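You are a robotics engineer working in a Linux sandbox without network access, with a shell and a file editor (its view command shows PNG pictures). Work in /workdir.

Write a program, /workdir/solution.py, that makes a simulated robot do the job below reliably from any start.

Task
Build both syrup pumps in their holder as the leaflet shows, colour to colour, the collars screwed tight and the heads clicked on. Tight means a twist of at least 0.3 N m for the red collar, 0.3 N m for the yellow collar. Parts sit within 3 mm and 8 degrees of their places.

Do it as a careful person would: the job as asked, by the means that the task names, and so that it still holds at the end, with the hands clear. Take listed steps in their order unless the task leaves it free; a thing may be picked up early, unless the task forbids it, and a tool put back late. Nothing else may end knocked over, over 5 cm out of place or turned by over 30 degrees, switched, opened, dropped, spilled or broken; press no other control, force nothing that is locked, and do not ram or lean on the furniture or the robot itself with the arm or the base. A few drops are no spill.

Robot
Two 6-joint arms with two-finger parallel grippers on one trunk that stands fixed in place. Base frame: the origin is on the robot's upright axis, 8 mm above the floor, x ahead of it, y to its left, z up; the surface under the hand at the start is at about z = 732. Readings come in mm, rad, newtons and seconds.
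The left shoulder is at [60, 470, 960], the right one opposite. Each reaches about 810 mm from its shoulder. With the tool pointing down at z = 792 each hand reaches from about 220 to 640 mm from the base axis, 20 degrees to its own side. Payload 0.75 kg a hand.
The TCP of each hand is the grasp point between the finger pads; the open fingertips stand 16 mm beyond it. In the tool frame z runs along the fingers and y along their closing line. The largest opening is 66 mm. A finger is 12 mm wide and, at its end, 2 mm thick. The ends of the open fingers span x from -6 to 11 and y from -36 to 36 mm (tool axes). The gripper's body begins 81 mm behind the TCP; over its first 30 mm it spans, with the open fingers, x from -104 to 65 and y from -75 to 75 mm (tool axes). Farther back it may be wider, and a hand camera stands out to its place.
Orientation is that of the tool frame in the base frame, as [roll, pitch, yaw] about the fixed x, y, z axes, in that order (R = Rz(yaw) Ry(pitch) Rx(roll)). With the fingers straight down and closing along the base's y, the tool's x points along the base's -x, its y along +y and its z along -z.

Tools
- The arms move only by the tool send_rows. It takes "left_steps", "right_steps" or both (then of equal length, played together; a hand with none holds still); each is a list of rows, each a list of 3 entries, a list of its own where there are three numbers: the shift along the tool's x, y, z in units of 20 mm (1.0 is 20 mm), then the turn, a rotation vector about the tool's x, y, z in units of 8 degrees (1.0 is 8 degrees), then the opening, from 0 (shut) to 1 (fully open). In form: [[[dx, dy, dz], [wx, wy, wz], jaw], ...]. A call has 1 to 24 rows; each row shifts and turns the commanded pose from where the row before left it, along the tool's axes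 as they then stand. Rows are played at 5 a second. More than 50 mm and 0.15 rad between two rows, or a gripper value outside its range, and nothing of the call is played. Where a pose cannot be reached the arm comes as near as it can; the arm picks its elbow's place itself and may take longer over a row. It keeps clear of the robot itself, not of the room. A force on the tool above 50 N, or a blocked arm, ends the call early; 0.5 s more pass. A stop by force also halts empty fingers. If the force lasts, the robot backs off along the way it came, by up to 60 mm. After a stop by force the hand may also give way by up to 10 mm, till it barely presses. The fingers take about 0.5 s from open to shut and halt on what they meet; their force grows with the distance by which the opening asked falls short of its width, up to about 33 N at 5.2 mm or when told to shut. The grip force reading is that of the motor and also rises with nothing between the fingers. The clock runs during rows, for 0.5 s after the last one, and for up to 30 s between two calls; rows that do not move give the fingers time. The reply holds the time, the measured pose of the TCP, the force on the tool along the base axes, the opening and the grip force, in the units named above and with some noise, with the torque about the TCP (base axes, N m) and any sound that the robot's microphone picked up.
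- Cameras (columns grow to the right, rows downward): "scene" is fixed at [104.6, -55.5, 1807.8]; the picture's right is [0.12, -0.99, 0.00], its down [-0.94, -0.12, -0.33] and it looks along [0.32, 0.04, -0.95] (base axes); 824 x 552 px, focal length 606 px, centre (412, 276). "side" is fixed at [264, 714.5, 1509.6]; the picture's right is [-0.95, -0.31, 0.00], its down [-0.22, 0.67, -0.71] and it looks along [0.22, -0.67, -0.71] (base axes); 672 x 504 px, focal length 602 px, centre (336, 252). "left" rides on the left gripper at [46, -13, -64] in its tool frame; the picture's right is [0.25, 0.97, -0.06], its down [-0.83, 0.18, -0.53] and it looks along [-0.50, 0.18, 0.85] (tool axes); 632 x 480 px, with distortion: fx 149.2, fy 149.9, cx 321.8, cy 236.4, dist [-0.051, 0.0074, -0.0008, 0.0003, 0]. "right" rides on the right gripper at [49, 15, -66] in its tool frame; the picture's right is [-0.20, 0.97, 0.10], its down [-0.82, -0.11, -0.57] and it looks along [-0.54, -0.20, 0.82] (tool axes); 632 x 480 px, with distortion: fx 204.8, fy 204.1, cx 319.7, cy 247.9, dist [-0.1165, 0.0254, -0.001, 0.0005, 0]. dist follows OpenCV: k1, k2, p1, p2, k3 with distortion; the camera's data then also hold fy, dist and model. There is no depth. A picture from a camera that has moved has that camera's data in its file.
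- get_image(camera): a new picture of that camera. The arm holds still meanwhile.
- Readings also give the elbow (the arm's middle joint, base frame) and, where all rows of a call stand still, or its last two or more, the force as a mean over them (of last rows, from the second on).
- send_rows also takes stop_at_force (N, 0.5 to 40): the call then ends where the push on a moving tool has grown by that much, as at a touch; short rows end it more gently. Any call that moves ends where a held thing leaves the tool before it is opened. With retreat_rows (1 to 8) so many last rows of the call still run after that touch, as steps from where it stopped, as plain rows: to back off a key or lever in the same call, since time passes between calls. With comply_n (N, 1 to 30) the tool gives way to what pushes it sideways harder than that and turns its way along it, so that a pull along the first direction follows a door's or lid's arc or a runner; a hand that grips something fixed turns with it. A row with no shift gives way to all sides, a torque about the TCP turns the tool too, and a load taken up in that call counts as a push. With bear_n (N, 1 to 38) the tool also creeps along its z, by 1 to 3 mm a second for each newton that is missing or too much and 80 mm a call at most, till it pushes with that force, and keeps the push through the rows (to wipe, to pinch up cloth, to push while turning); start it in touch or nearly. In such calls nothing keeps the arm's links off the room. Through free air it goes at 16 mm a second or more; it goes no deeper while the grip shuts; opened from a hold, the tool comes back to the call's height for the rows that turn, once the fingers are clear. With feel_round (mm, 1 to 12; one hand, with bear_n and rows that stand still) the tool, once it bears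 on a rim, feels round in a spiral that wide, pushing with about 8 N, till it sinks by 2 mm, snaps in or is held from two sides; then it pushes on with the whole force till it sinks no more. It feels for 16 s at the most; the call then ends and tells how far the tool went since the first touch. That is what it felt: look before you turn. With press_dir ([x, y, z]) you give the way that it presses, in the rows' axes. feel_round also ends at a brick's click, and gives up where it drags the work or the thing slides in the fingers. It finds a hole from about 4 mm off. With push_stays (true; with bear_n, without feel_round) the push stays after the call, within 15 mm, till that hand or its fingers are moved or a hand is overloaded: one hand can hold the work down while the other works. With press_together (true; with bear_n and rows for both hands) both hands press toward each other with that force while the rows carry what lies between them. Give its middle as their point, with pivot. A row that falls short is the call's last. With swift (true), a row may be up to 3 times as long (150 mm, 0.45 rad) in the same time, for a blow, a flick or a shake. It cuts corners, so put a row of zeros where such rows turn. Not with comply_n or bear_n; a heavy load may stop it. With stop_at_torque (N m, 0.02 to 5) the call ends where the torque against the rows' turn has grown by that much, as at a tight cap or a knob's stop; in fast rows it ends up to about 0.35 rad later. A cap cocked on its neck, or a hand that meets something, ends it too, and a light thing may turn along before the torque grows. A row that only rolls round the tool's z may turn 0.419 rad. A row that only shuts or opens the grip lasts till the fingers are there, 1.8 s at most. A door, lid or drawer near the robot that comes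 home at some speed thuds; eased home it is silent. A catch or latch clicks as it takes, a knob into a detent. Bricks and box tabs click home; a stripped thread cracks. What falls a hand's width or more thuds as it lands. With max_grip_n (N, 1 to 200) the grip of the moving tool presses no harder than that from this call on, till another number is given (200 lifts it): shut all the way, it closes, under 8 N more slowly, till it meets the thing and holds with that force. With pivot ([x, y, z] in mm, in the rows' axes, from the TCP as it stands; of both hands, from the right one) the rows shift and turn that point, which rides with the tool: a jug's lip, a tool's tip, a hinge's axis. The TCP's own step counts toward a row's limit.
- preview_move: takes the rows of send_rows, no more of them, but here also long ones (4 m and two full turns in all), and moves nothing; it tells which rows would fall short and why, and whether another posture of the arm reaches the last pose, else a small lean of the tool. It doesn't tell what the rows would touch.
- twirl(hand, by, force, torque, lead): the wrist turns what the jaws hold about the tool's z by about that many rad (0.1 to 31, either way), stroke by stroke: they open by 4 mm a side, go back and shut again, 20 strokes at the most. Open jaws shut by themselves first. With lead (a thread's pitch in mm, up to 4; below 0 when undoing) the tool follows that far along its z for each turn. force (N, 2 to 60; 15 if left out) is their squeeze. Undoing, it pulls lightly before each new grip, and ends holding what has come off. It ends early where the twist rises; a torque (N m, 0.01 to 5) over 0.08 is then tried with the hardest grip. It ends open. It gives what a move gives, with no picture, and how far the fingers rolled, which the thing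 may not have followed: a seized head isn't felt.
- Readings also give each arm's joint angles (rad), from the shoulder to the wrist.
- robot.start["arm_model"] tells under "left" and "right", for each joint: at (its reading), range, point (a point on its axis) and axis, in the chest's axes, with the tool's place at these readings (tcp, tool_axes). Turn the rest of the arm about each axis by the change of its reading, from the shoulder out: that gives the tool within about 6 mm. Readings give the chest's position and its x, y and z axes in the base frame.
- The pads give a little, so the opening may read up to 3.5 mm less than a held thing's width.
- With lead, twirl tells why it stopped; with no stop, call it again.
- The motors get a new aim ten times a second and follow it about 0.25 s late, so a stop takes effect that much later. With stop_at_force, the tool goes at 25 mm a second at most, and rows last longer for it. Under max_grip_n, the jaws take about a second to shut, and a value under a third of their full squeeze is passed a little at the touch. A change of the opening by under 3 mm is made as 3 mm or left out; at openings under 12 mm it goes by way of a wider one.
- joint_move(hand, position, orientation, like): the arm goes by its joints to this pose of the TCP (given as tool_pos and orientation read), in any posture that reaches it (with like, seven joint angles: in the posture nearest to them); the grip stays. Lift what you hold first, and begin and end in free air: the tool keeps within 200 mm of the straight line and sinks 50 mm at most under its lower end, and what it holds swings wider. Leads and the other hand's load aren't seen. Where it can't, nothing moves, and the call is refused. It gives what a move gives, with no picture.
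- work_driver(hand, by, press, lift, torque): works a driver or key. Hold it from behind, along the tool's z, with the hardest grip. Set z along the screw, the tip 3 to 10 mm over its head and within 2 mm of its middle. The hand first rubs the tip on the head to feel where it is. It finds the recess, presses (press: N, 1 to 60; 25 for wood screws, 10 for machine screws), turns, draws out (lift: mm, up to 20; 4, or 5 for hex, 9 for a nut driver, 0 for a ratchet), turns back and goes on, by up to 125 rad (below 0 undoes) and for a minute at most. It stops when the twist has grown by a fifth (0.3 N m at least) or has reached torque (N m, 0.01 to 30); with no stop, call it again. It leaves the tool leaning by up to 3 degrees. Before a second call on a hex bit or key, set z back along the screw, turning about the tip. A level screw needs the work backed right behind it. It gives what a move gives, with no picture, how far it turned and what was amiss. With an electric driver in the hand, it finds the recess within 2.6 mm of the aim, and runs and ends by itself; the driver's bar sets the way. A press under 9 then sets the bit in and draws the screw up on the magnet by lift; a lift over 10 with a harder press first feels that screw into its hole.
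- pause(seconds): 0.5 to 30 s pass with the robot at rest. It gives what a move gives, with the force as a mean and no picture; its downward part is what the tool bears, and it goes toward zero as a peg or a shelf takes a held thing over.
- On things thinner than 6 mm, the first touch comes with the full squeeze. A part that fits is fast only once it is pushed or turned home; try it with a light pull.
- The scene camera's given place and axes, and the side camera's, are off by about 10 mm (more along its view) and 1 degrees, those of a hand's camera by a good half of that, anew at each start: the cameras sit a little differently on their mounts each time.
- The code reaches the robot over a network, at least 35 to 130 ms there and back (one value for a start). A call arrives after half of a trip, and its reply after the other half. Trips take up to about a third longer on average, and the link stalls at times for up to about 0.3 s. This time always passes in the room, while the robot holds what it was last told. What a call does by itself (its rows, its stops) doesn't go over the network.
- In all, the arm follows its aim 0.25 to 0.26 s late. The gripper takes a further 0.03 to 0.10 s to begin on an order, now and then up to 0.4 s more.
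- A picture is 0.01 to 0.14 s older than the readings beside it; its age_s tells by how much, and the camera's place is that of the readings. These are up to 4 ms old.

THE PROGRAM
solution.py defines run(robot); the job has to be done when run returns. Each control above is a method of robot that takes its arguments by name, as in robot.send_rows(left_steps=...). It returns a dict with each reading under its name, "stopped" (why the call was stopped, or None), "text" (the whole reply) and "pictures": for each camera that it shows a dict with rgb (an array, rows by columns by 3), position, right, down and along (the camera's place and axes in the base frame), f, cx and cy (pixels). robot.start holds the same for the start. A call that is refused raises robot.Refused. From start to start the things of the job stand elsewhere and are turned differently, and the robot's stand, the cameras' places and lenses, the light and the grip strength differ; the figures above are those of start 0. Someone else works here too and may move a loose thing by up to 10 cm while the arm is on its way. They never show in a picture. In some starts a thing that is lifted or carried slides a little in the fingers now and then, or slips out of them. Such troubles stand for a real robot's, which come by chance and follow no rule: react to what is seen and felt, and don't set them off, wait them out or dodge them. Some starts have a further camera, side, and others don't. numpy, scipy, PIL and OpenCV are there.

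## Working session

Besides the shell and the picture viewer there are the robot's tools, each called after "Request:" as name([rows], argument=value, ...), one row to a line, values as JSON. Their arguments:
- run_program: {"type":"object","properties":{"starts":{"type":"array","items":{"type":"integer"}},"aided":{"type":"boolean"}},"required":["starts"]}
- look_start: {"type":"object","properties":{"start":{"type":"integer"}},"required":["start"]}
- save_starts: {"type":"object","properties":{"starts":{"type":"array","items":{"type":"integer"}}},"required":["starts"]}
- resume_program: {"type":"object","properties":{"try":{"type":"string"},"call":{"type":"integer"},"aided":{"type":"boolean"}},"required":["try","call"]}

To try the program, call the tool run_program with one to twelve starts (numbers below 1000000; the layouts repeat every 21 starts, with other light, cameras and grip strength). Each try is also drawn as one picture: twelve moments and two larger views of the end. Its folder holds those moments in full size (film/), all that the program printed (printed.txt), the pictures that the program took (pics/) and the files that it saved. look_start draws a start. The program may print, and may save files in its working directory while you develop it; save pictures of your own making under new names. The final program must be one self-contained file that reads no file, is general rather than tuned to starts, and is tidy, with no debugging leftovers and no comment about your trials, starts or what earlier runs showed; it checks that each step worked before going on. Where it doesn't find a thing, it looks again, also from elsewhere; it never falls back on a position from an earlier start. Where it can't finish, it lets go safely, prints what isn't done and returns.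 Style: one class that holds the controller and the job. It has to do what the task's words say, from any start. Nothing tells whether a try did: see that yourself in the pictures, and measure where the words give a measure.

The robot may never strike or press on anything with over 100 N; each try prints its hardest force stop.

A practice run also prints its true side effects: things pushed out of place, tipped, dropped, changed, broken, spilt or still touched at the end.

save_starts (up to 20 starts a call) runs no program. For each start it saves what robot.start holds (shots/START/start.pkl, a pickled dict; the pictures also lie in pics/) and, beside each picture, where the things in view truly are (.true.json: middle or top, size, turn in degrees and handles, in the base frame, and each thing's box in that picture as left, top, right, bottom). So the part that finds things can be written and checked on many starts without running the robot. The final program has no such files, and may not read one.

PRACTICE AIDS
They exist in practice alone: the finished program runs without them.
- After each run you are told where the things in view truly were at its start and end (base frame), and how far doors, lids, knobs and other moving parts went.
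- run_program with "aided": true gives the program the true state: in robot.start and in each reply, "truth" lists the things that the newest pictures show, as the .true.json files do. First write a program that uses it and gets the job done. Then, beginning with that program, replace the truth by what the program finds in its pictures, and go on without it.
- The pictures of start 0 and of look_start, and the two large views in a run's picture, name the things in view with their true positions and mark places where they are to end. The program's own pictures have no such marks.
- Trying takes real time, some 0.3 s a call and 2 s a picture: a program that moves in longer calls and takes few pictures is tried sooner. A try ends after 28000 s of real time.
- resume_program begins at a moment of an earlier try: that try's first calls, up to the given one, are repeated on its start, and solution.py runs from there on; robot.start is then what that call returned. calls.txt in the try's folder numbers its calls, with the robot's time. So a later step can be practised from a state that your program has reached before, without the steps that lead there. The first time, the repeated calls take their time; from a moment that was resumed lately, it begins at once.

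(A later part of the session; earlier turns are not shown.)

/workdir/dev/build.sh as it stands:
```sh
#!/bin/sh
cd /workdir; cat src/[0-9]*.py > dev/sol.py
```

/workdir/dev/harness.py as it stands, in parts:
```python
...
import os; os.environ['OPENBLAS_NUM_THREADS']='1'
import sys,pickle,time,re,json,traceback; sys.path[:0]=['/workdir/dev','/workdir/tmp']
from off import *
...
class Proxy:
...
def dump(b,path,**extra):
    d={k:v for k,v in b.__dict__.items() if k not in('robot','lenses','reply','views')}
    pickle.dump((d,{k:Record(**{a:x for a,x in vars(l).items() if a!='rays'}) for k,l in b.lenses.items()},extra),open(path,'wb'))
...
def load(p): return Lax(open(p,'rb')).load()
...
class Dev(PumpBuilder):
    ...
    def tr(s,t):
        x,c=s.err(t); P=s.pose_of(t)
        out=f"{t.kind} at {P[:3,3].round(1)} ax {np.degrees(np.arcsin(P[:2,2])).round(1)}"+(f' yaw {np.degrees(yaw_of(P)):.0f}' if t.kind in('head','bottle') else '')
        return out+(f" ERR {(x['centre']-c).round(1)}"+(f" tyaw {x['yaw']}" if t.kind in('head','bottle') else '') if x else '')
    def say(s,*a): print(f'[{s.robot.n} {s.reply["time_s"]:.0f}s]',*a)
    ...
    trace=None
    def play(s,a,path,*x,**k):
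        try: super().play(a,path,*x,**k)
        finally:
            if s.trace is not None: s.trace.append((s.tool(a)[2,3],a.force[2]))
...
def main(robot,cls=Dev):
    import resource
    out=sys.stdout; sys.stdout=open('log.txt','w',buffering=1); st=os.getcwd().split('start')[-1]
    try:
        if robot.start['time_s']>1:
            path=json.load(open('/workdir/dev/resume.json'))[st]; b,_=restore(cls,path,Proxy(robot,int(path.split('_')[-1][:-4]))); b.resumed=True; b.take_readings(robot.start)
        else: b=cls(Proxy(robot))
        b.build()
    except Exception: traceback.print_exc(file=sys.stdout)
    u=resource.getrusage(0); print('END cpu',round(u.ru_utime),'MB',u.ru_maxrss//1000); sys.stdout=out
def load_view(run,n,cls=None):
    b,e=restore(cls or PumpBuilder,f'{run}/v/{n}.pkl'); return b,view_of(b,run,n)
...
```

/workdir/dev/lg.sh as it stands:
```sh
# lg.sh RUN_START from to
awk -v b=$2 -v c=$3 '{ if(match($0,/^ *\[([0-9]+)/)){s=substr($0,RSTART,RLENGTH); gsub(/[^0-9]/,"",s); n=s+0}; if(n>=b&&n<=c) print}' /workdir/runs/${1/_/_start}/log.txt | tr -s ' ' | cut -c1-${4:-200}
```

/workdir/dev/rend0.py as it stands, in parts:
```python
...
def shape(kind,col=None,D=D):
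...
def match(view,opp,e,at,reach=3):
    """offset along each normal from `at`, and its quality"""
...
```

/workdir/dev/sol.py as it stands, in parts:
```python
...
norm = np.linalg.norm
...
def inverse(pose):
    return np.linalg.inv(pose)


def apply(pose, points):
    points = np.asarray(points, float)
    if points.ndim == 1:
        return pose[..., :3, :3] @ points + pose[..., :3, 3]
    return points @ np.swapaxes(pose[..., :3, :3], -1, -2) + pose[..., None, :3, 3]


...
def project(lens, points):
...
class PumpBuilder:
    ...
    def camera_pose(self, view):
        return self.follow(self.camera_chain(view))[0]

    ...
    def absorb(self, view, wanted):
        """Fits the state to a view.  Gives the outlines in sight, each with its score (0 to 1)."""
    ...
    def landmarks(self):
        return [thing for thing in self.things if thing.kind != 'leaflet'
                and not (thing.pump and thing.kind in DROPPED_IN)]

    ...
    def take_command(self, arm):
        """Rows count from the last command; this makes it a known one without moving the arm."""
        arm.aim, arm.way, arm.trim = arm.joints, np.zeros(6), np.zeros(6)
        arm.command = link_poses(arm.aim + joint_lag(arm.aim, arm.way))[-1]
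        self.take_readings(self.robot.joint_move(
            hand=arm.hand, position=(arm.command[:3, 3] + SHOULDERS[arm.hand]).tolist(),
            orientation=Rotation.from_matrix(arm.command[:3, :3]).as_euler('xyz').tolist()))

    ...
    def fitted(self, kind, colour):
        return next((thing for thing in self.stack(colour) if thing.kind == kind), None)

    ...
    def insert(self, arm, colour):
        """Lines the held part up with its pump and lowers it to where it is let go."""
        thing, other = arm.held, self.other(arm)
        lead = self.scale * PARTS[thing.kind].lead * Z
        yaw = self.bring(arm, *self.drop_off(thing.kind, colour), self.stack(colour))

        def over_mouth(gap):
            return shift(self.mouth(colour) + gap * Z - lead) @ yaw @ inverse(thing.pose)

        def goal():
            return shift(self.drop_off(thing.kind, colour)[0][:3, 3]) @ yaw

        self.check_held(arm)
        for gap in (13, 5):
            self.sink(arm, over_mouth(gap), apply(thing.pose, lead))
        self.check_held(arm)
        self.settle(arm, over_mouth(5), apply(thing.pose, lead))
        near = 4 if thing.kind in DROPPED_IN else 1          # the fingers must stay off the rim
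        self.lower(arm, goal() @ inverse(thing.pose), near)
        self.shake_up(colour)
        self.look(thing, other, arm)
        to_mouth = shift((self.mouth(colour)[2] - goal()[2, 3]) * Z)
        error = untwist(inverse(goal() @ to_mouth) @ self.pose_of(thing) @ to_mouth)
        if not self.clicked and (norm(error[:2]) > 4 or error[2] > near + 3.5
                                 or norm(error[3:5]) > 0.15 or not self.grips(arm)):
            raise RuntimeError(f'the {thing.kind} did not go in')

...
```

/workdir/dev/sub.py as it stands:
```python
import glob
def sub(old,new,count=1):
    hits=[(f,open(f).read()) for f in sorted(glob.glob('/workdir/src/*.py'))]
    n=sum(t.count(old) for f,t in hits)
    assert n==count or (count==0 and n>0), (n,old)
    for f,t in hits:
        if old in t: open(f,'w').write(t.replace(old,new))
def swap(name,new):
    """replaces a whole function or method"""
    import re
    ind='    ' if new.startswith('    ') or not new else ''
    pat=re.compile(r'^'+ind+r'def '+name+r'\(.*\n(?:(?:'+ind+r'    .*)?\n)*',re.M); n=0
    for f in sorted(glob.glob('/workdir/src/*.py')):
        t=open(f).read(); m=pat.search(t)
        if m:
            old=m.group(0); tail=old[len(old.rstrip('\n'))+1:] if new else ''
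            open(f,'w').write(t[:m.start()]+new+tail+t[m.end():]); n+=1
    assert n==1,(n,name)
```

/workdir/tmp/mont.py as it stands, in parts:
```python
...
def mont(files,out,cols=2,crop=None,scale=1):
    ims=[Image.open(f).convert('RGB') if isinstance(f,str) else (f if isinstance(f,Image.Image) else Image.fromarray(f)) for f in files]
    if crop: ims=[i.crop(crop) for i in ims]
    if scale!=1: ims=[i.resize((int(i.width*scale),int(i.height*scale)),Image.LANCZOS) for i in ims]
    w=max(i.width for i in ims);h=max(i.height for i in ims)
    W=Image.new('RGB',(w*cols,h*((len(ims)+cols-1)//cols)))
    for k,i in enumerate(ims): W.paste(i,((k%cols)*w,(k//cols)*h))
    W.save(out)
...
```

View /workdir/tmp/a.png

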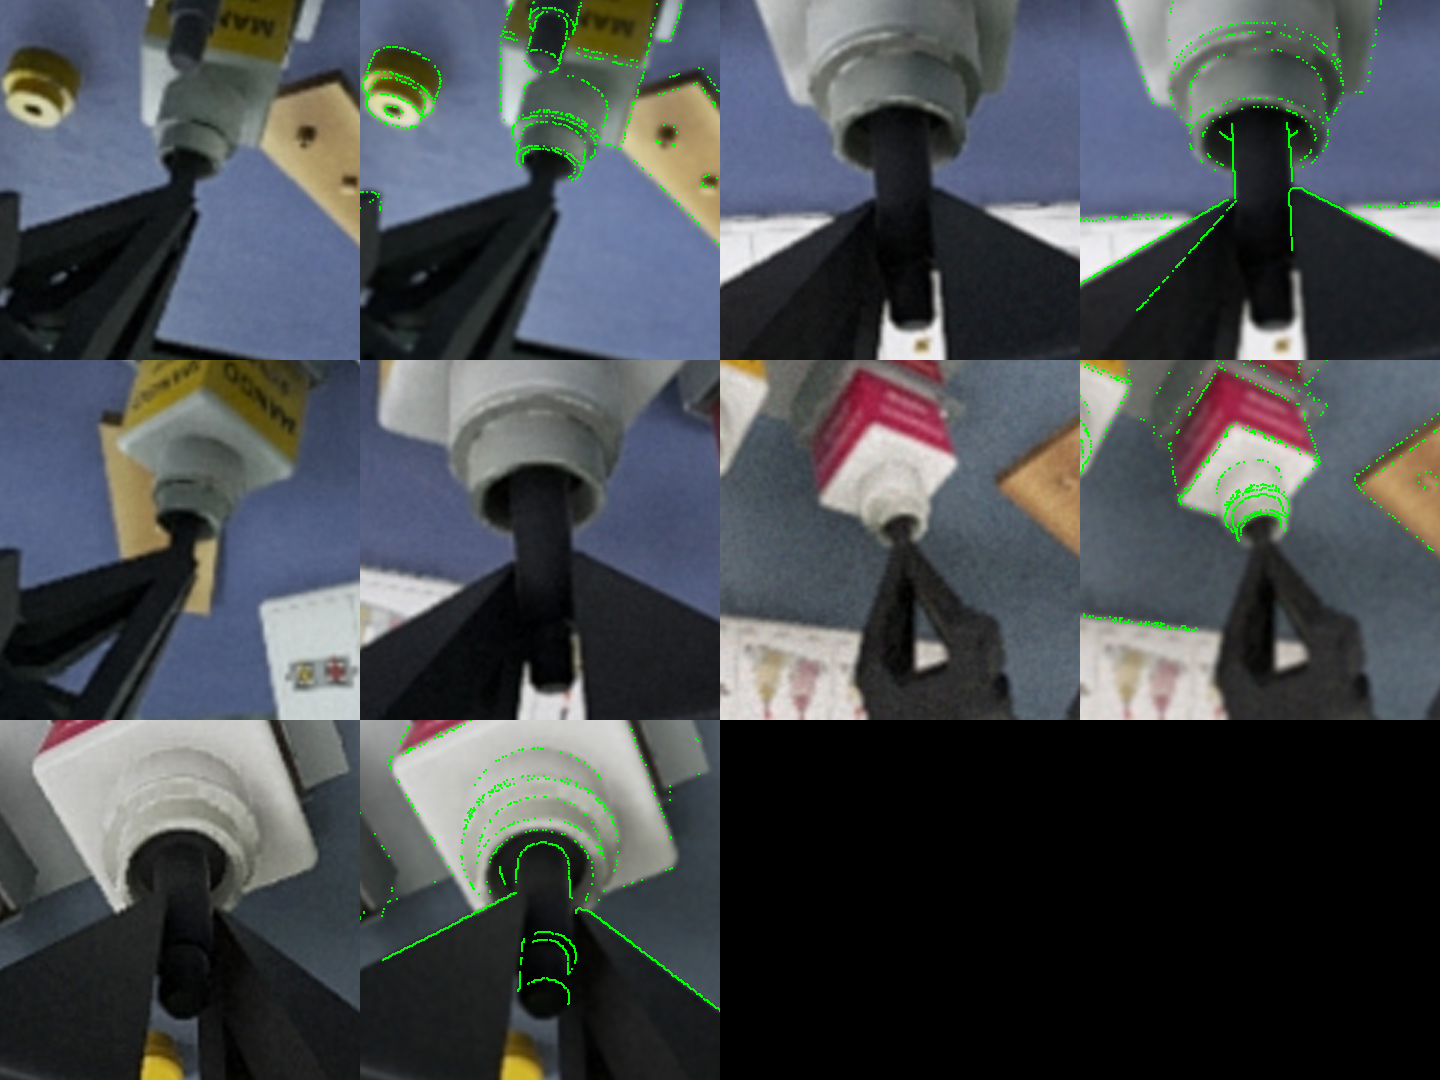

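```bash
cd /workdir; export OPENBLAS_NUM_THREADS=1; cat > tmp/ed.py <<'EOF'
import sys,json; sys.path.insert(0,'/workdir/dev')
from sub import sub, swap
sub('''        if not self.clicked and (norm(error[:2]) > 4 or error[2] > near + 3.5
''','''        leeway = 10 if thing.kind == 'plunger' else near + 3.5   # it sinks onto its spring unaided
        if not self.clicked and (norm(error[:2]) > 4 or error[2] > leeway
''')
s=open('/workdir/dev/harness.py').read()
s=s.replace('''    def play(s,a,path,*x,**k):
''','''    drops={}; drop_at=None
    def bring(s,a,*x,**k):
        if s.drops.get(a.held.kind): s.drop_at=s.drops[a.held.kind].pop(0)
        return super().bring(a,*x,**k)
    def play(s,a,path,*x,**k):
        if s.drop_at is not None and a.held and len(path)>5:
            f=s.drop_at; s.drop_at=None; super().play(a,path[:max(1,int(f*len(path)))]); s.say('!! DROP',s.tr(a.held))
            w=a.opening; a.opening=min(a.width+14,66); super().play(a,[a.aim]); a.opening=w; super().play(a,[a.aim])
            s.take_command(a); raise RuntimeError('the held thing left the tool (test)')
''')
s=s.replace("        else: b=cls(Proxy(robot))\n","        else: b=cls(Proxy(robot)); b.drops=json.load(open('/workdir/dev/inject.json')).get(st,{})\n")
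open('/workdir/dev/harness.py','w').write(s)
json.dump({'73':dict(bottle=[.1],plunger=[.5],head=[.3]),'74':dict(barrel=[.4],spring=[.5],collar=[.5]),'75':dict(ball=[.05],collar=[.1],head=[.9]),
 '76':dict(bottle=[.6],spring=[.8],plunger=[.1]),'77':dict(barrel=[.8],ball=[.5],head=[.05]),'78':dict(plunger=[.8],collar=[.8],spring=[.05])},open('/workdir/dev/inject.json','w'))
EOF
python tmp/ed.py && sh dev/build.sh && python -c "
import sys; sys.path.insert(0,'dev'); import harness"
```

```text
(no output)
```

Request:
run_program(starts=[73,74,75,76,77,78], aided=true)

```text
start 73: the program ran to its end; ended at 611 s after 339 calls; force stops 0; side effects: none; picture: runs/038_start73/film.png
truly, at the start (base frame, mm): strawberry bottle middle [303.0, 189.0, 786.0], turned -36.0 degrees; pump barrel middle [611.0, 65.0, 788.0], turned -51.0 degrees; valve ball middle [595.0, 284.0, 764.0], turned -101.0 degrees; pump spring middle [478.0, 151.0, 754.0], turned -58.0 degrees; pump plunger middle [602.0, 158.0, 765.0], turned -167.0 degrees; mango bottle middle [658.0, -405.0, 786.0], turned -119.0 degrees; pump barrel middle [660.0, -90.0, 788.0], turned 107.0 degrees; valve ball middle [552.0, -166.0, 764.0], turned -88.0 degrees; pump spring middle [491.0, -144.0, 754.0], turned 116.0 degrees; pump plunger middle [403.0, -55.0, 765.0], turned -23.0 degrees; red collar middle [502.0, 337.0, 753.0], turned 43.0 degrees; red pump head middle [322.0, 84.0, 750.0], turned -61.0 degrees; yellow collar middle [374.0, 4.0, 753.0], turned 65.0 degrees; yellow pump head middle [344.0, -89.0, 750.0], turned 142.0 degrees; drying rack middle [555.0, -251.0, 756.0], turned -88.0 degrees
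truly, at the end (base frame, mm): strawberry bottle middle [501.0, 92.0, 790.0], turned -92.0 degrees; pump barrel middle [501.0, 91.0, 800.0], turned -29.0 degrees; valve ball middle [501.0, 91.0, 792.0], turned -127.0 degrees; pump spring middle [501.0, 91.0, 816.0], turned -24.0 degrees; pump plunger middle [602.0, 158.0, 765.0], turned -167.0 degrees; mango bottle middle [497.0, -7.0, 790.0], turned -92.0 degrees; pump barrel middle [497.0, -8.0, 800.0], turned 144.0 degrees; valve ball middle [497.0, -8.0, 792.0], turned -61.0 degrees; pump spring middle [501.0, 91.0, 846.0], turned 53.0 degrees; pump plunger middle [403.0, -55.0, 765.0], turned -23.0 degrees; red collar middle [502.0, 337.0, 753.0], turned 43.0 degrees; red pump head middle [322.0, 84.0, 750.0], turned -61.0 degrees; yellow collar middle [374.0, 4.0, 753.0], turned 65.0 degrees; yellow pump head middle [344.0, -89.0, 750.0], turned 142.0 degrees

start 74: the program ran to its end; ended at 1309 s after 600 calls; force stops 0; side effects: sp spring yellow was dropped, not set down; picture: runs/038_start74/film.png
truly, at the start (base frame, mm): strawberry bottle middle [423.0, 358.0, 782.0], turned -36.0 degrees; pump barrel middle [362.0, 490.0, 784.0], turned 44.0 degrees; valve ball middle [519.0, 459.0, 761.0], turned -108.0 degrees; pump spring middle [588.0, 119.0, 751.0], turned -109.0 degrees; pump plunger middle [588.0, 390.0, 762.0], turned 169.0 degrees; mango bottle middle [417.0, 140.0, 782.0], turned -115.0 degrees; pump barrel middle [436.0, 200.0, 784.0], turned 82.0 degrees; valve ball middle [524.0, -15.0, 761.0], turned -80.0 degrees; pump spring middle [508.0, 65.0, 751.0], turned 149.0 degrees; pump plunger middle [374.0, -122.0, 762.0], turned 38.0 degrees; red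 collar middle [626.0, -11.0, 750.0], turned -133.0 degrees; red pump head middle [312.0, 287.0, 747.0], turned 44.0 degrees; yellow collar middle [406.0, -188.0, 750.0], turned 132.0 degrees; yellow pump head middle [398.0, 262.0, 747.0], turned 20.0 degrees; drying rack middle [537.0, -98.0, 753.0], turned -80.0 degrees
truly, at the end (base frame, mm): strawberry bottle middle [511.0, 263.0, 786.0], turned -94.0 degrees; pump barrel middle [504.0, 166.0, 796.0], turned -117.0 degrees; pump spring middle [512.0, 263.0, 812.0], turned -112.0 degrees; pump plunger middle [588.0, 390.0, 762.0], turned 169.0 degrees; mango bottle middle [504.0, 165.0, 786.0], turned -94.0 degrees; pump barrel middle [512.0, 262.0, 796.0], turned 104.0 degrees; valve ball middle [504.0, 166.0, 788.0], turned -58.0 degrees; pump spring middle [524.0, 125.0, 755.0], turned 145.0 degrees; pump plunger middle [374.0, -122.0, 762.0], turned 38.0 degrees; red collar middle [626.0, -11.0, 750.0], turned -133.0 degrees; red pump head middle [312.0, 287.0, 747.0], turned 44.0 degrees; yellow collar middle [406.0, -188.0, 750.0], turned 132.0 degrees; yellow pump head middle [398.0, 262.0, 747.0], turned 20.0 degrees; drying rack middle [545.0, 537.0, 753.0], turned -108.0 degrees

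start 75: the program ran to its end; ended at 906 s after 447 calls; force stops 0; side effects: none; picture: runs/038_start75/film.png
truly, at the start (base frame, mm): strawberry bottle middle [379.0, 85.0, 776.0], turned -31.0 degrees; pump barrel middle [271.0, 274.0, 778.0], turned -151.0 degrees; valve ball middle [498.0, 233.0, 756.0], turned -111.0 degrees; pump spring middle [666.0, 156.0, 746.0], turned 175.0 degrees; pump plunger middle [509.0, 488.0, 757.0], turned -39.0 degrees; mango bottle middle [358.0, -145.0, 776.0], turned -41.0 degrees; pump barrel middle [627.0, -82.0, 778.0], turned 148.0 degrees; valve ball middle [645.0, -163.0, 756.0], turned -88.0 degrees; pump spring middle [269.0, -223.0, 746.0], turned -54.0 degrees; pump plunger middle [453.0, -240.0, 757.0], turned -8.0 degrees; red collar middle [361.0, 233.0, 745.0], turned -13.0 degrees; red pump head middle [392.0, 347.0, 743.0], turned -143.0 degrees; yellow collar middle [525.0, -99.0, 745.0], turned -4.0 degrees; yellow pump head middle [516.0, -210.0, 743.0], turned -99.0 degrees
truly, at the end (base frame, mm): strawberry bottle middle [515.0, 100.0, 780.0], turned -1.0 degrees; pump barrel middle [514.0, 99.0, 790.0], turned 153.0 degrees; valve ball middle [514.0, 99.0, 782.0], turned -71.0 degrees; pump spring middle [514.0, 98.0, 805.0], turned -170.0 degrees; pump plunger middle [509.0, 488.0, 757.0], turned -39.0 degrees; mango bottle middle [514.0, 6.0, 780.0], turned -1.0 degrees; pump barrel middle [515.0, 6.0, 790.0], turned 160.0 degrees; pump spring middle [514.0, 99.0, 833.0], turned 117.0 degrees; pump plunger middle [453.0, -240.0, 757.0], turned -8.0 degrees; red collar middle [361.0, 233.0, 745.0], turned -13.0 degrees; red pump head middle [392.0, 347.0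, 743.0], turned -143.0 degrees; yellow collar middle [525.0, -99.0, 745.0], turned -4.0 degrees; yellow pump head middle [516.0, -210.0, 743.0], turned -99.0 degrees; drying rack middle [528.0, 307.0, 748.0], turned -111.0 degrees

start 76: the program ran to its end; ended at 1588 s after 542 calls; force stops 0; side effects: none; picture: runs/038_start76/film.png
truly, at the start (base frame, mm): strawberry bottle middle [613.0, -72.0, 786.0], turned -76.0 degrees; pump barrel middle [702.0, 307.0, 788.0], turned -67.0 degrees; valve ball middle [517.0, 177.0, 763.0], turned -97.0 degrees; pump spring middle [348.0, 299.0, 753.0], turned -42.0 degrees; pump plunger middle [528.0, 119.0, 749.0], turned -179.0 degrees; mango bottle middle [652.0, 457.0, 786.0], turned 59.0 degrees; pump barrel middle [495.0, -64.0, 792.0], turned -16.0 degrees; valve ball middle [587.0, -247.0, 763.0], turned -96.0 degrees; pump spring middle [451.0, -366.0, 753.0], turned 168.0 degrees; pump plunger middle [459.0, -320.0, 764.0], turned 83.0 degrees; red collar middle [387.0, -66.0, 752.0], turned -46.0 degrees; red pump head middle [402.0, -221.0, 749.0], turned 24.0 degrees; yellow collar middle [341.0, -189.0, 752.0], turned 4.0 degrees; yellow pump head middle [351.0, 70.0, 749.0], turned 162.0 degrees; drying rack middle [528.0, 264.0, 755.0], turned -97.0 degrees; drying rack middle [579.0, -335.0, 755.0], turned -96.0 degrees
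truly, at the end (base frame, mm): strawberry bottle middle [629.0, -109.0, 763.0], turned 87.0 degrees; pump barrel middle [702.0, 307.0, 788.0], turned -67.0 degrees; valve ball middle [517.0, 177.0, 763.0], turned -97.0 degrees; pump spring middle [348.0, 299.0, 753.0], turned -42.0 degrees; pump plunger middle [528.0, 119.0, 749.0], turned -179.0 degrees; mango bottle middle [652.0, 457.0, 786.0], turned 59.0 degrees; pump barrel middle [297.0, -27.0, 788.0], turned -3.0 degrees; valve ball middle [587.0, -247.0, 763.0], turned -96.0 degrees; pump spring middle [451.0, -366.0, 753.0], turned 168.0 degrees; pump plunger middle [459.0, -320.0, 764.0], turned 83.0 degrees; red collar middle [387.0, -66.0, 752.0], turned -46.0 degrees; red pump head middle [402.0, -221.0, 749.0], turned 24.0 degrees; yellow collar middle [341.0, -189.0, 752.0], turned 4.0 degrees; yellow pump head middle [351.0, 70.0, 749.0], turned 162.0 degrees; drying rack middle [528.0, 264.0, 755.0], turned -97.0 degrees

start 77: the program ran to its end; ended at 705 s after 404 calls; force stops 0; side effects: none; picture: runs/038_start77/film.png
truly, at the start (base frame, mm): strawberry bottle middle [362.0, 250.0, 780.0], turned 176.0 degrees; pump barrel middle [361.0, 182.0, 782.0], turned -57.0 degrees; pump spring middle [582.0, 133.0, 750.0], turned 131.0 degrees; pump plunger middle [488.0, 489.0, 760.0], turned -170.0 degrees; mango bottle middle [693.0, -286.0, 780.0], turned 162.0 degrees; pump barrel middle [597.0, -42.0, 782.0], turned -113.0 degrees; valve ball middle [417.0, -24.0, 760.0], turned -53.0 degrees; pump spring middle [575.0, 102.0, 744.0], turned -89.0 degrees; pump plunger middle [420.0, 0.0, 770.0], turned 69.0 degrees; red collar middle [435.0, 258.0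, 749.0], turned 43.0 degrees; red pump head middle [332.0, 95.0, 746.0], turned 136.0 degrees; yellow collar middle [505.0, -308.0, 749.0], turned -146.0 degrees; yellow pump head middle [517.0, 588.0, 746.0], turned 144.0 degrees; drying rack middle [465.0, -87.0, 752.0], turned -53.0 degrees; drying rack middle [579.0, 299.0, 752.0], turned -86.0 degrees
truly, at the end (base frame, mm): strawberry bottle middle [508.0, 156.0, 784.0], turned -176.0 degrees; pump barrel middle [507.0, 156.0, 793.0], turned -9.0 degrees; valve ball middle [507.0, 156.0, 785.0], turned 8.0 degrees; pump spring middle [507.0, 155.0, 808.0], turned 99.0 degrees; pump plunger middle [488.0, 489.0, 760.0], turned -170.0 degrees; mango bottle middle [514.0, 62.0, 784.0], turned -176.0 degrees; pump barrel middle [514.0, 62.0, 793.0], turned -118.0 degrees; pump spring middle [507.0, 156.0, 836.0], turned 18.0 degrees; pump plunger middle [420.0, 0.0, 770.0], turned 69.0 degrees; red collar middle [435.0, 258.0, 749.0], turned 43.0 degrees; red pump head middle [332.0, 95.0, 746.0], turned 136.0 degrees; yellow collar middle [505.0, -308.0, 749.0], turned -146.0 degrees; yellow pump head middle [517.0, 588.0, 746.0], turned 144.0 degrees

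start 78: the program ran to its end; ended at 634 s after 364 calls; force stops 0; side effects: none; picture: runs/038_start78/film.png
truly, at the start (base frame, mm): strawberry bottle middle [381.0, 45.0, 797.0], turned -9.0 degrees; pump barrel middle [341.0, 228.0, 799.0], turned 53.0 degrees; valve ball middle [524.0, 221.0, 773.0], turned -112.0 degrees; pump spring middle [484.0, 361.0, 762.0], turned -146.0 degrees; pump plunger middle [474.0, 264.0, 774.0], turned 116.0 degrees; mango bottle middle [432.0, -441.0, 797.0], turned -42.0 degrees; pump barrel middle [636.0, -408.0, 809.0], turned 62.0 degrees; valve ball middle [531.0, -237.0, 773.0], turned -64.0 degrees; pump spring middle [497.0, -150.0, 755.0], turned -162.0 degrees; pump plunger middle [331.0, -335.0, 774.0], turned -49.0 degrees; red collar middle [641.0, 149.0, 761.0], turned -99.0 degrees; red pump head middle [618.0, 58.0, 758.0], turned -62.0 degrees; yellow collar middle [587.0, -112.0, 761.0], turned -159.0 degrees; yellow pump head middle [412.0, -292.0, 758.0], turned -26.0 degrees; drying rack middle [572.0, -318.0, 764.0], turned -64.0 degrees; drying rack middle [558.0, 305.0, 764.0], turned -112.0 degrees
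truly, at the end (base frame, mm): strawberry bottle middle [497.0, 55.0, 801.0], turned -4.0 degrees; pump barrel middle [497.0, 56.0, 812.0], turned 19.0 degrees; pump spring middle [498.0, 55.0, 829.0], turned 160.0 degrees; pump plunger middle [474.0, 264.0, 774.0], turned 116.0 degrees; mango bottle middle [489.0, -53.0, 801.0], turned -4.0 degrees; pump barrel middle [488.0, -53.0, 812.0], turned 97.0 degrees; valve ball middle [488.0, -53.0, 803.0], turned -53.0 degrees; pump spring middle [497.0, 55.0, 861.0], turned -91.0 degrees; pump plunger middle [331.0, -335.0, 774.0], turned -49.0 degrees; red collar middle [641.0, 149.0, 761.0], turned -99.0 degrees; red pump head middle [353.0, 135.0, 758.0], turned -12.0 degrees; yellow collar middle [587.0, -112.0, 761.0], turned -159.0 degrees; yellow pump head middle [412.0, -292.0, 758.0], turned -26.0 degrees
```

```bash
cd /workdir; for r in runs/038*; do echo == $r; grep -E "DROP|trying again|look_for|Stopped|Both|MISSING|Error|!! PEEK|lies nowhere" $r/log.txt | cut -c1-150 | head -24; done
```

```text
== runs/038_start73
[49 132s] !! DROP bottle at [296.  189.7  29.4] ax [ 0.3 -0.1] yaw 54 ERR [ 6.7 -0.6 -4.8] tyaw -36.0
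red bottle: the held thing left the tool (test); trying again
[54 138s] !! look_for bottle [297. 188.  32.]
[278 503s] !! PEEK spring red False
red spring: the spring is not to be seen in its barrel; trying again
[280 508s] !! look_for spring [494.  91. 100.]
Stopped: a spring is not to be found. Not done: yellow spring, red plunger, yellow plunger, red collar, yellow collar, red head, yellow head
== runs/038_start74
red bottle: the bottle is not where it was seen; trying again
[44 126s] !! look_for bottle [430. 360.   0.]
[134 279s] !! DROP barrel at [426.6 448.4 104.2] ax [ 0.1 -0.1] ERR [-64.7  42.8 -80.1]
red barrel: the held thing left the tool (test); trying again
[139 285s] !! look_for barrel [428. 449. 104.]
[312 561s] !! DROP spring at [531.9 125.8 149.5] ax [ 1.3 -0. ] ERR [ -24.2  -60.8 -128.9]
red spring: the held thing left the tool (test); trying again
[317 568s] !! look_for spring [533. 125. 150.]
[335 616s] find 0.00 spring MISSING
[389 755s] find 0.00 spring MISSING
[437 899s] find 0.00 spring MISSING
[479 978s] !! look_for spring [533. 126. 150.]
[499 1030s] find 0.00 spring MISSING
[552 1167s] find 0.00 spring MISSING
[600 1309s] find 0.00 spring MISSING
Stopped: a spring is not to be found. Not done: yellow spring, red plunger, yellow plunger, red collar, yellow collar, red head, yellow head
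== runs/038_start75
[180 320s] !! DROP ball at [489.9 205.6  49.8] ax [-1.2  0.7] ERR [11.2 25.3 -5.1]
red ball: the held thing left the tool (test); trying again
[185 327s] !! look_for ball [488. 207.  50.]
[294 510s] !! PEEK spring red False
red spring: the spring is not to be seen in its barrel; trying again
[295 512s] !! look_for spring [499.  73.  94.]
[330 580s] !! PEEK spring red False
red spring: the spring is not to be seen in its barrel; trying again
[331 583s] !! look_for spring [497.  74.  96.]
[351 639s] find 0.00 spring MISSING
[401 768s] find 0.00 spring MISSING
[447 906s] find 0.00 spring MISSING
Stopped: a spring is not to be found. Not done: yellow spring, red plunger, yellow plunger, red collar, yellow collar, red head, yellow head
== runs/038_start76
[74 176s] !! DROP bottle at [530.    2.9  70. ] ax [1.8 1.7] yaw 3 ERR [ 82.4 -76.4 -42.4] tyaw -76.0
red bottle: the held thing left the tool (test); trying again
[79 182s] !! look_for bottle [531.   0.  68.]
red bottle: no hand can take the bottle as it lies; trying again
[96 228s] !! look_for bottle [613. -53.  25.]
[112 276s] find 0.00 bottle MISSING
red bottle: no hand can take the bottle as it lies; trying again
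[166 419s] !! look_for bottle [613. -53.  25.]
[182 489s] find 0.00 bottle MISSING
red bottle: no hand can take the bottle as it lies; trying again
[236 632s] !! look_for bottle [ 624. -163.   24.]
red bottle: no hand can take the bottle as it lies; trying again
[253 704s] !! look_for bottle [613. -53.  25.]
[269 753s] find 0.00 bottle MISSING
red bottle: no hand can take the bottle as it lies; trying again
[323 896s] !! look_for bottle [613. -52.  25.]
[339 966s] find 0.00 bottle MISSING
red bottle: no hand can take the bottle as it lies; trying again
[393 1108s] !! look_for bottle [613. -53.  25.]
red bottle: no hand can take the bottle as it lies; trying again
[409 1179s] !! look_for bottle [613. -53.  25.]
[425 1228s] find 0.00 bottle MISSING
red bottle: no hand can take the bottle as it lies; trying again
[478 1370s] !! look_for bottle [613. -53.  25.]
== runs/038_start77
[146 264s] !! DROP barrel at [483.7 156.6 115.9] ax [ 0.2 -0. ] ERR [-122.8   25.4  -93.5]
red barrel: the held thing left the tool (test); trying again
[151 270s] !! look_for barrel [483. 157. 116.]
[252 440s] !! DROP ball at [462.4  43.9 160.7] ax [ 2.4 -2.2] ERR [ -44.6  -67.7 -119.7]
red ball: the held thing left the tool (test); trying again
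[257 447s] !! look_for ball [463.  44. 161.]
[364 629s] !! PEEK spring red False
red spring: the spring is not to be seen in its barrel; trying again
[365 631s] !! look_for spring [500. 156.  97.]
Stopped: a spring is not to be found. Not done: yellow spring, red plunger, yellow plunger, red collar, yellow collar, red head, yellow head
== runs/038_start78
[266 440s] !! DROP spring at [490.3 369.7  32.2] ax [-2.2 -0.4] ERR [ -3.7 -10.6  -1.9]
red spring: the held thing left the tool (test); trying again
[271 448s] !! look_for spring [490. 369.  33.]
[318 536s] !! PEEK spring red False
red spring: the spring is not to be seen in its barrel; trying again
[320 540s] !! look_for spring [504.  68. 107.]
Stopped: a spring is not to be found. Not done: yellow spring, red plunger, yellow plunger, red collar, yellow collar, red head, yellow head
```

```bash
cd /workdir; bash dev/lg.sh 038_73 225 339 170 | grep -v "plan\|settle\|look1"; echo; grep PEEK runs/038*/log.txt | cut -c5-
```

```text
[229 430s] grip 10.8 12.0
[235 441s] look2 0.86 [0.86] ball at [490.6 -9.6 138.3] ax [-0.2 -0.2] ERR [ 6.4 -0.3 1.2] moved 0.4 0.2
[239 444s] look2 0.72 [0.72] ball at [489.3 -7.8 114.5] ax [ 0.1 -0.2] ERR [ 6.7 -0.2 0.9] moved 0.2 0.1
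[239 444s] lower xy [-0.6 -0.5]
[241 444s] look2 0.71 [0.71] ball at [489.3 -7.7 114.6] ax [ 0.2 -0.3] ERR [ 6.7 -0.3 0.8] moved 0.1 0.1
[245 448s] look2 0.62 [0.62, 0.63, 0.64] barrel at [490.1 -7.4 11.9] ax [-0.2 -0. ] ERR [ 7.1 -0.5 0.7] moved 0.3 0.2
[248 456s] PEEK ball yellow True
[248 456s] CHECKPOINT spring red 1
[257 475s] grip 16.8 5.2
[263 487s] look2 0.66 [0.66] spring at [495.3 92.3 134.6] ax [ 0.6 -0.4] ERR [6.6 0.9 1.1] moved 0.4 1.2
[267 490s] look2 0.68 [0.68] spring at [495.2 91.1 115.8] ax [-0. -0.2] ERR [5.8 0.9 0.8] moved 0.2 0.6
[270 494s] lower 7.3/1N 0.1/2N xy [-0.3 -0.4]
[272 494s] look2 0.48 [0.48, 0.44, 0.47] spring at [494.4 90.8 99.7] ax [0.1 0.2] ERR [6.5 0.2 0.9] moved 0.2 0.5
[276 497s] look2 0.71 [0.71] barrel at [494.6 91.1 11.6] ax [-0.1 0.2] ERR [6.4 0.7 0.9] moved 0.4 0.3
[278 503s] !! PEEK spring red False
red spring: the spring is not to be seen in its barrel; trying again
[280 508s] CHECKPOINT spring red 2
[280 508s] !! look_for spring [494. 91. 100.]
[284 523s] PEEK spring red True
[296 547s] grip 16.8 5.4
[303 562s] look2 0.62 [0.62, 0.61, 0.61] spring at [491.9 91.1 137. ] ax [-0.2 -0. ] ERR [ 7.2 -0.1 0.4] moved 0.8 0.4
[307 565s] look2 0.54 [0.54, 0.54, 0.58] spring at [493.7 89.7 112. ] ax [0.3 0.7] ERR [7.2 0.1 0.4] moved 0.4 0.5
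[325 582s] lower 4.7/2N -1.1/2N xy [-0.1 -0.1]
[327 582s] look2 0.44 [0.44, 0.45, 0.47] spring at [494.7 91.1 99.9] ax [-0.2 -0.1] ERR [ 7.3 -0. 0.5] moved 0.2 0.5
[331 586s] look2 0.50 [0.5, 0.45, 0.45] barrel at [496.4 91.4 11.9] ax [-0.9 0.1] ERR [ 5.4 -0.5 0.3] moved 0.6 0.4
[334 595s] PEEK spring red True
[334 595s] CHECKPOINT spring yellow 1
Stopped: a spring is not to be found. Not done: yellow spring, red plunger, yellow plunger, red collar, yellow collar, red head, yellow head
END cpu 88 MB 467

/038_start73/log.txt:[221 413s] PEEK ball red True
/038_start73/log.txt:[248 456s] PEEK ball yellow True
/038_start73/log.txt:[278 503s] !! PEEK spring red False
/038_start73/log.txt:[284 523s] PEEK spring red True
/038_start73/log.txt:[334 595s] PEEK spring red True
/038_start74/log.txt:[260 482s] PEEK ball red True
/038_start74/log.txt:[297 538s] PEEK ball yellow True
/038_start74/log.txt:[479 978s] PEEK spring red True
/038_start75/log.txt:[228 414s] PEEK ball red True
/038_start75/log.txt:[263 464s] PEEK ball yellow True
/038_start75/log.txt:[294 510s] !! PEEK spring red False
/038_start75/log.txt:[299 528s] PEEK spring red True
/038_start75/log.txt:[330 580s] !! PEEK spring red False
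/038_start77/log.txt:[302 534s] PEEK ball red True
/038_start77/log.txt:[336 583s] PEEK ball yellow True
/038_start77/log.txt:[364 629s] !! PEEK spring red False
/038_start77/log.txt:[368 638s] PEEK spring red True
/038_start77/log.txt:[402 696s] PEEK spring red True
/038_start78/log.txt:[224 378s] PEEK ball red True
/038_start78/log.txt:[255 421s] PEEK ball yellow True
/038_start78/log.txt:[318 536s] !! PEEK spring red False
/038_start78/log.txt:[330 572s] PEEK spring red True
/038_start78/log.txt:[361 625s] PEEK spring red True
```

```bash
cd /workdir/tmp; export OPENBLAS_NUM_THREADS=1; cat > pk5.py <<'EOF'
import sys,glob; sys.path[:0]=['/workdir/dev','/workdir/tmp']
from harness import *
out=[]; ims=[]
g=np.dstack(np.mgrid[-14:14.01:0.25,-14:14.01:0.25]); r=norm(g,axis=2)
for run in sorted(glob.glob('/workdir/runs/03[78]*')):
    for l in open(run+'/log.txt'):
        m=re.match(r'\[(\d+) \d+s\] (?:!! )?PEEK (\w+) (\w+) (\w+)',l)
        if m:
            b,v=load_view(run,int(m[1])); b.absorb(v,b.landmarks()); k,c=m[2],m[3]
            C=b.camera_pose(v); P=b.fitted('barrel',c).pose; s=b.scale
            u=project(v.lens,apply(inverse(C)@P,s*np.dstack([g,np.full(g.shape[:2],79)]))).astype(F32)
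            im=cv2.remap(v.images[0],u,None,cv2.INTER_CUBIC); L=im[...,0]
            ratio=L[(r>1.25)&(r<2.75)].mean()/L[(r>3.25)&(r<6.25)].mean()
            out.append((run[-2:],k,c,(im,im),apply(inverse(P),C[:3,3])/s,v.lens.focal[0]))
            if k=='spring':
                print(run[-2:],m[1],k,m[4],out[-1][4].round(),f'{ratio:.2f}',np.round([L[(r>=x)&(r<x+1)].mean() for x in range(0,11)]).astype(int))
                ims.append(np.uint8(np.clip(255*(np.maximum(cv2.transform(im,inverse(OPPONENT)),0)/130)**0.7,0,255)))
pickle.dump(out,open('/workdir/tmp/pk2.pkl','wb')); mont(ims,'/workdir/tmp/a.png',6)
EOF
python pk5.py
```

```text
67 258 spring True [ -2.  -2. 205.] 0.15 [  4   4   5  10  26  36  40  50  61  78 101]
67 302 spring True [ -2.  -0. 203.] 0.18 [ 3  4  4  6 17 28 38 48 61 66 75]
68 275 spring True [  2.  -0. 196.] 0.33 [ 8  9  9 10 22 33 60 71 70 80 93]
68 305 spring True [ -1.   0. 224.] 0.24 [ 4  4  4  6 16 24 26 33 44 54 68]
69 245 spring True [  1.  -1. 205.] 0.19 [ 4  4  4  5 17 30 50 62 68 73 86]
69 277 spring True [ -1.   3. 205.] 0.18 [ 4  4  4  6 19 33 40 48 59 64 77]
70 274 spring True [  1.   3. 205.] 0.23 [ 6  6  6  8 21 36 57 65 60 76 94]
70 313 spring True [  1.   1. 238.] 0.17 [ 4  4  4  6 17 32 46 53 54 62 84]
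71 292 spring True [  1.  -1. 202.] 0.23 [  7   8   8  10  26  44  67  82  94  99 116]
71 322 spring True [ -1.   1. 229.] 0.17 [ 4  4  5 10 22 37 47 53 57 66 88]
72 285 spring True [  1.   1. 204.] 0.18 [ 4  5  5  7 19 35 37 53 69 73 91]
72 326 spring True [  0.   0. 236.] 0.19 [ 4  3  4  8 16 26 34 41 47 59 88]
73 278 spring False [  1.  -1. 199.] 0.37 [ 15  15  16  22  35  52  76  87  79  99 122]
73 284 spring True [  2.   2. 194.] 0.31 [ 7  7  8 11 23 28 39 36 44 55 59]
73 334 spring True [  3.  -0. 230.] 0.30 [  9   9   9  14  24  35  51  79 109 121 107]
74 479 spring True [  2.  -2. 203.] 0.27 [ 11   9  10  12  29  46  65  78  89 108 134]
75 294 spring False [  0.  -2. 205.] 0.36 [ 12  13  13  16  28  45  70  77  72  96 116]
75 299 spring True [  2.   2. 203.] 0.28 [ 5  6  6 10 17 27 39 34 47 60 66]
75 330 spring False [ -3. -27. 251.] 0.96 [ 65  61  62  66  65  63  64  70  83  96 103]
77 364 spring False [  0.   1. 204.] 0.45 [ 12  12  13  17  22  33  61  66  67  84 107]
77 368 spring True [ -1.   0. 203.] 0.27 [ 6  6  6  8 19 26 43 39 48 65 72]
77 402 spring True [  2.   2. 206.] 0.29 [ 7  7  7  9 21 27 31 44 71 91 92]
78 318 spring False [  1.   0. 218.] 0.47 [ 18  19  19  20  31  51  69  70  74  93 115]
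78 330 spring True [  0.  -1. 193.] 0.26 [ 7  7  7 10 23 33 51 54 59 68 73]
78 361 spring True [  1.  -1. 192.] 0.35 [ 11  10  10  13  26  33  37  48  66  87 103]
```

View /workdir/tmp/a.png

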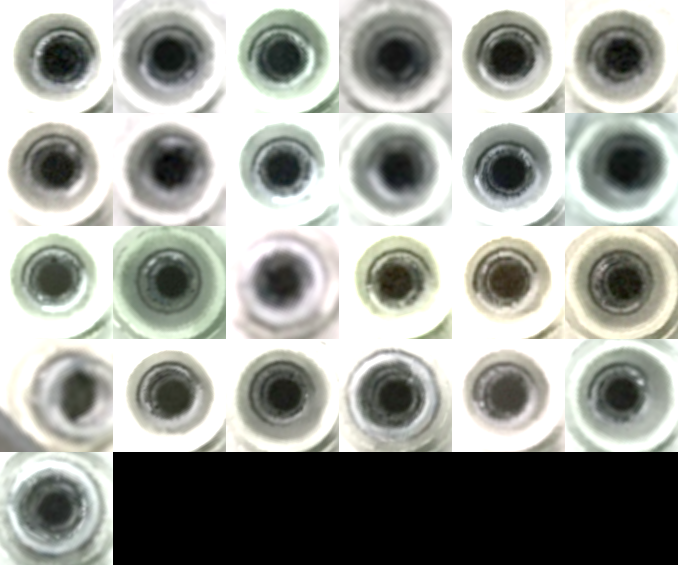

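```bash
cd /workdir/tmp; export OPENBLAS_NUM_THREADS=1; cat > pk6.py <<'EOF'
import pickle,numpy as np
from numpy.linalg import norm
np.set_printoptions(linewidth=200,suppress=True)
out=pickle.load(open('pk.pkl','rb'))+pickle.load(open('pk2.pkl','rb'))
out=[o for o in out if norm(o[4][:2])<8]
g=np.dstack(np.mgrid[-14:14.01:0.25,-14:14.01:0.25]); r=norm(g,axis=2)
def L(k,x): return np.array([b[...,0][abs(r-x)<0.2].mean() for run,kk,c,(a,b),cam,f in out if kk==k])
for k in('barrel','ball','spring'):
    dark=(L(k,0.3)+L(k,3.4))/2; wall=L(k,9)
    print(k,'seat',np.sort((L(k,2)-dark)/(wall-dark)).round(2)); print(k,'coil',np.sort((L(k,6)-dark)/(wall-dark)).round(2))
EOF
python pk6.py; cd ..; python dev/show.py 0 038_74:spring:322r,325r,328r,331r 038_76:bottle:85,88
```

```text
barrel seat [0.13 0.14 0.16 0.21 0.23 0.23 0.25 0.34 0.36 0.36 0.37 0.39]
barrel coil [0.13 0.16 0.17 0.17 0.18 0.18 0.18 0.2  0.21 0.23 0.25 0.3 ]
ball seat [-0.05 -0.03 -0.03 -0.02 -0.02 -0.02 -0.02 -0.02 -0.02 -0.02 -0.02 -0.02 -0.02 -0.02 -0.01 -0.01 -0.01 -0.01 -0.01 -0.01 -0.01 -0.01 -0.01 -0.01 -0.01 -0.01 -0.01 -0.   -0.   -0.    0.    0.    0.01
  0.02]
ball coil [0.05 0.05 0.06 0.1  0.1  0.1  0.1  0.11 0.12 0.12 0.13 0.13 0.13 0.14 0.14 0.14 0.14 0.14 0.14 0.15 0.15 0.15 0.15 0.15 0.16 0.16 0.16 0.17 0.19 0.19 0.2  0.21 0.22 0.24]
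spring seat [-0.05 -0.04 -0.04 -0.04 -0.04 -0.04 -0.03 -0.03 -0.03 -0.02 -0.02 -0.02 -0.02 -0.02 -0.02 -0.02 -0.02 -0.01 -0.01 -0.01 -0.01 -0.01 -0.01 -0.01 -0.01 -0.01 -0.   -0.   -0.   -0.   -0.   -0.    0.
  0.    0.    0.01]
spring coil [0.27 0.28 0.33 0.43 0.46 0.47 0.47 0.48 0.48 0.48 0.48 0.48 0.49 0.49 0.5  0.51 0.51 0.51 0.52 0.54 0.54 0.54 0.55 0.56 0.56 0.58 0.6  0.62 0.62 0.64 0.64 0.66 0.67 0.69 0.69 0.72]
85 left bott0.79/0.96/281
87 left 
```

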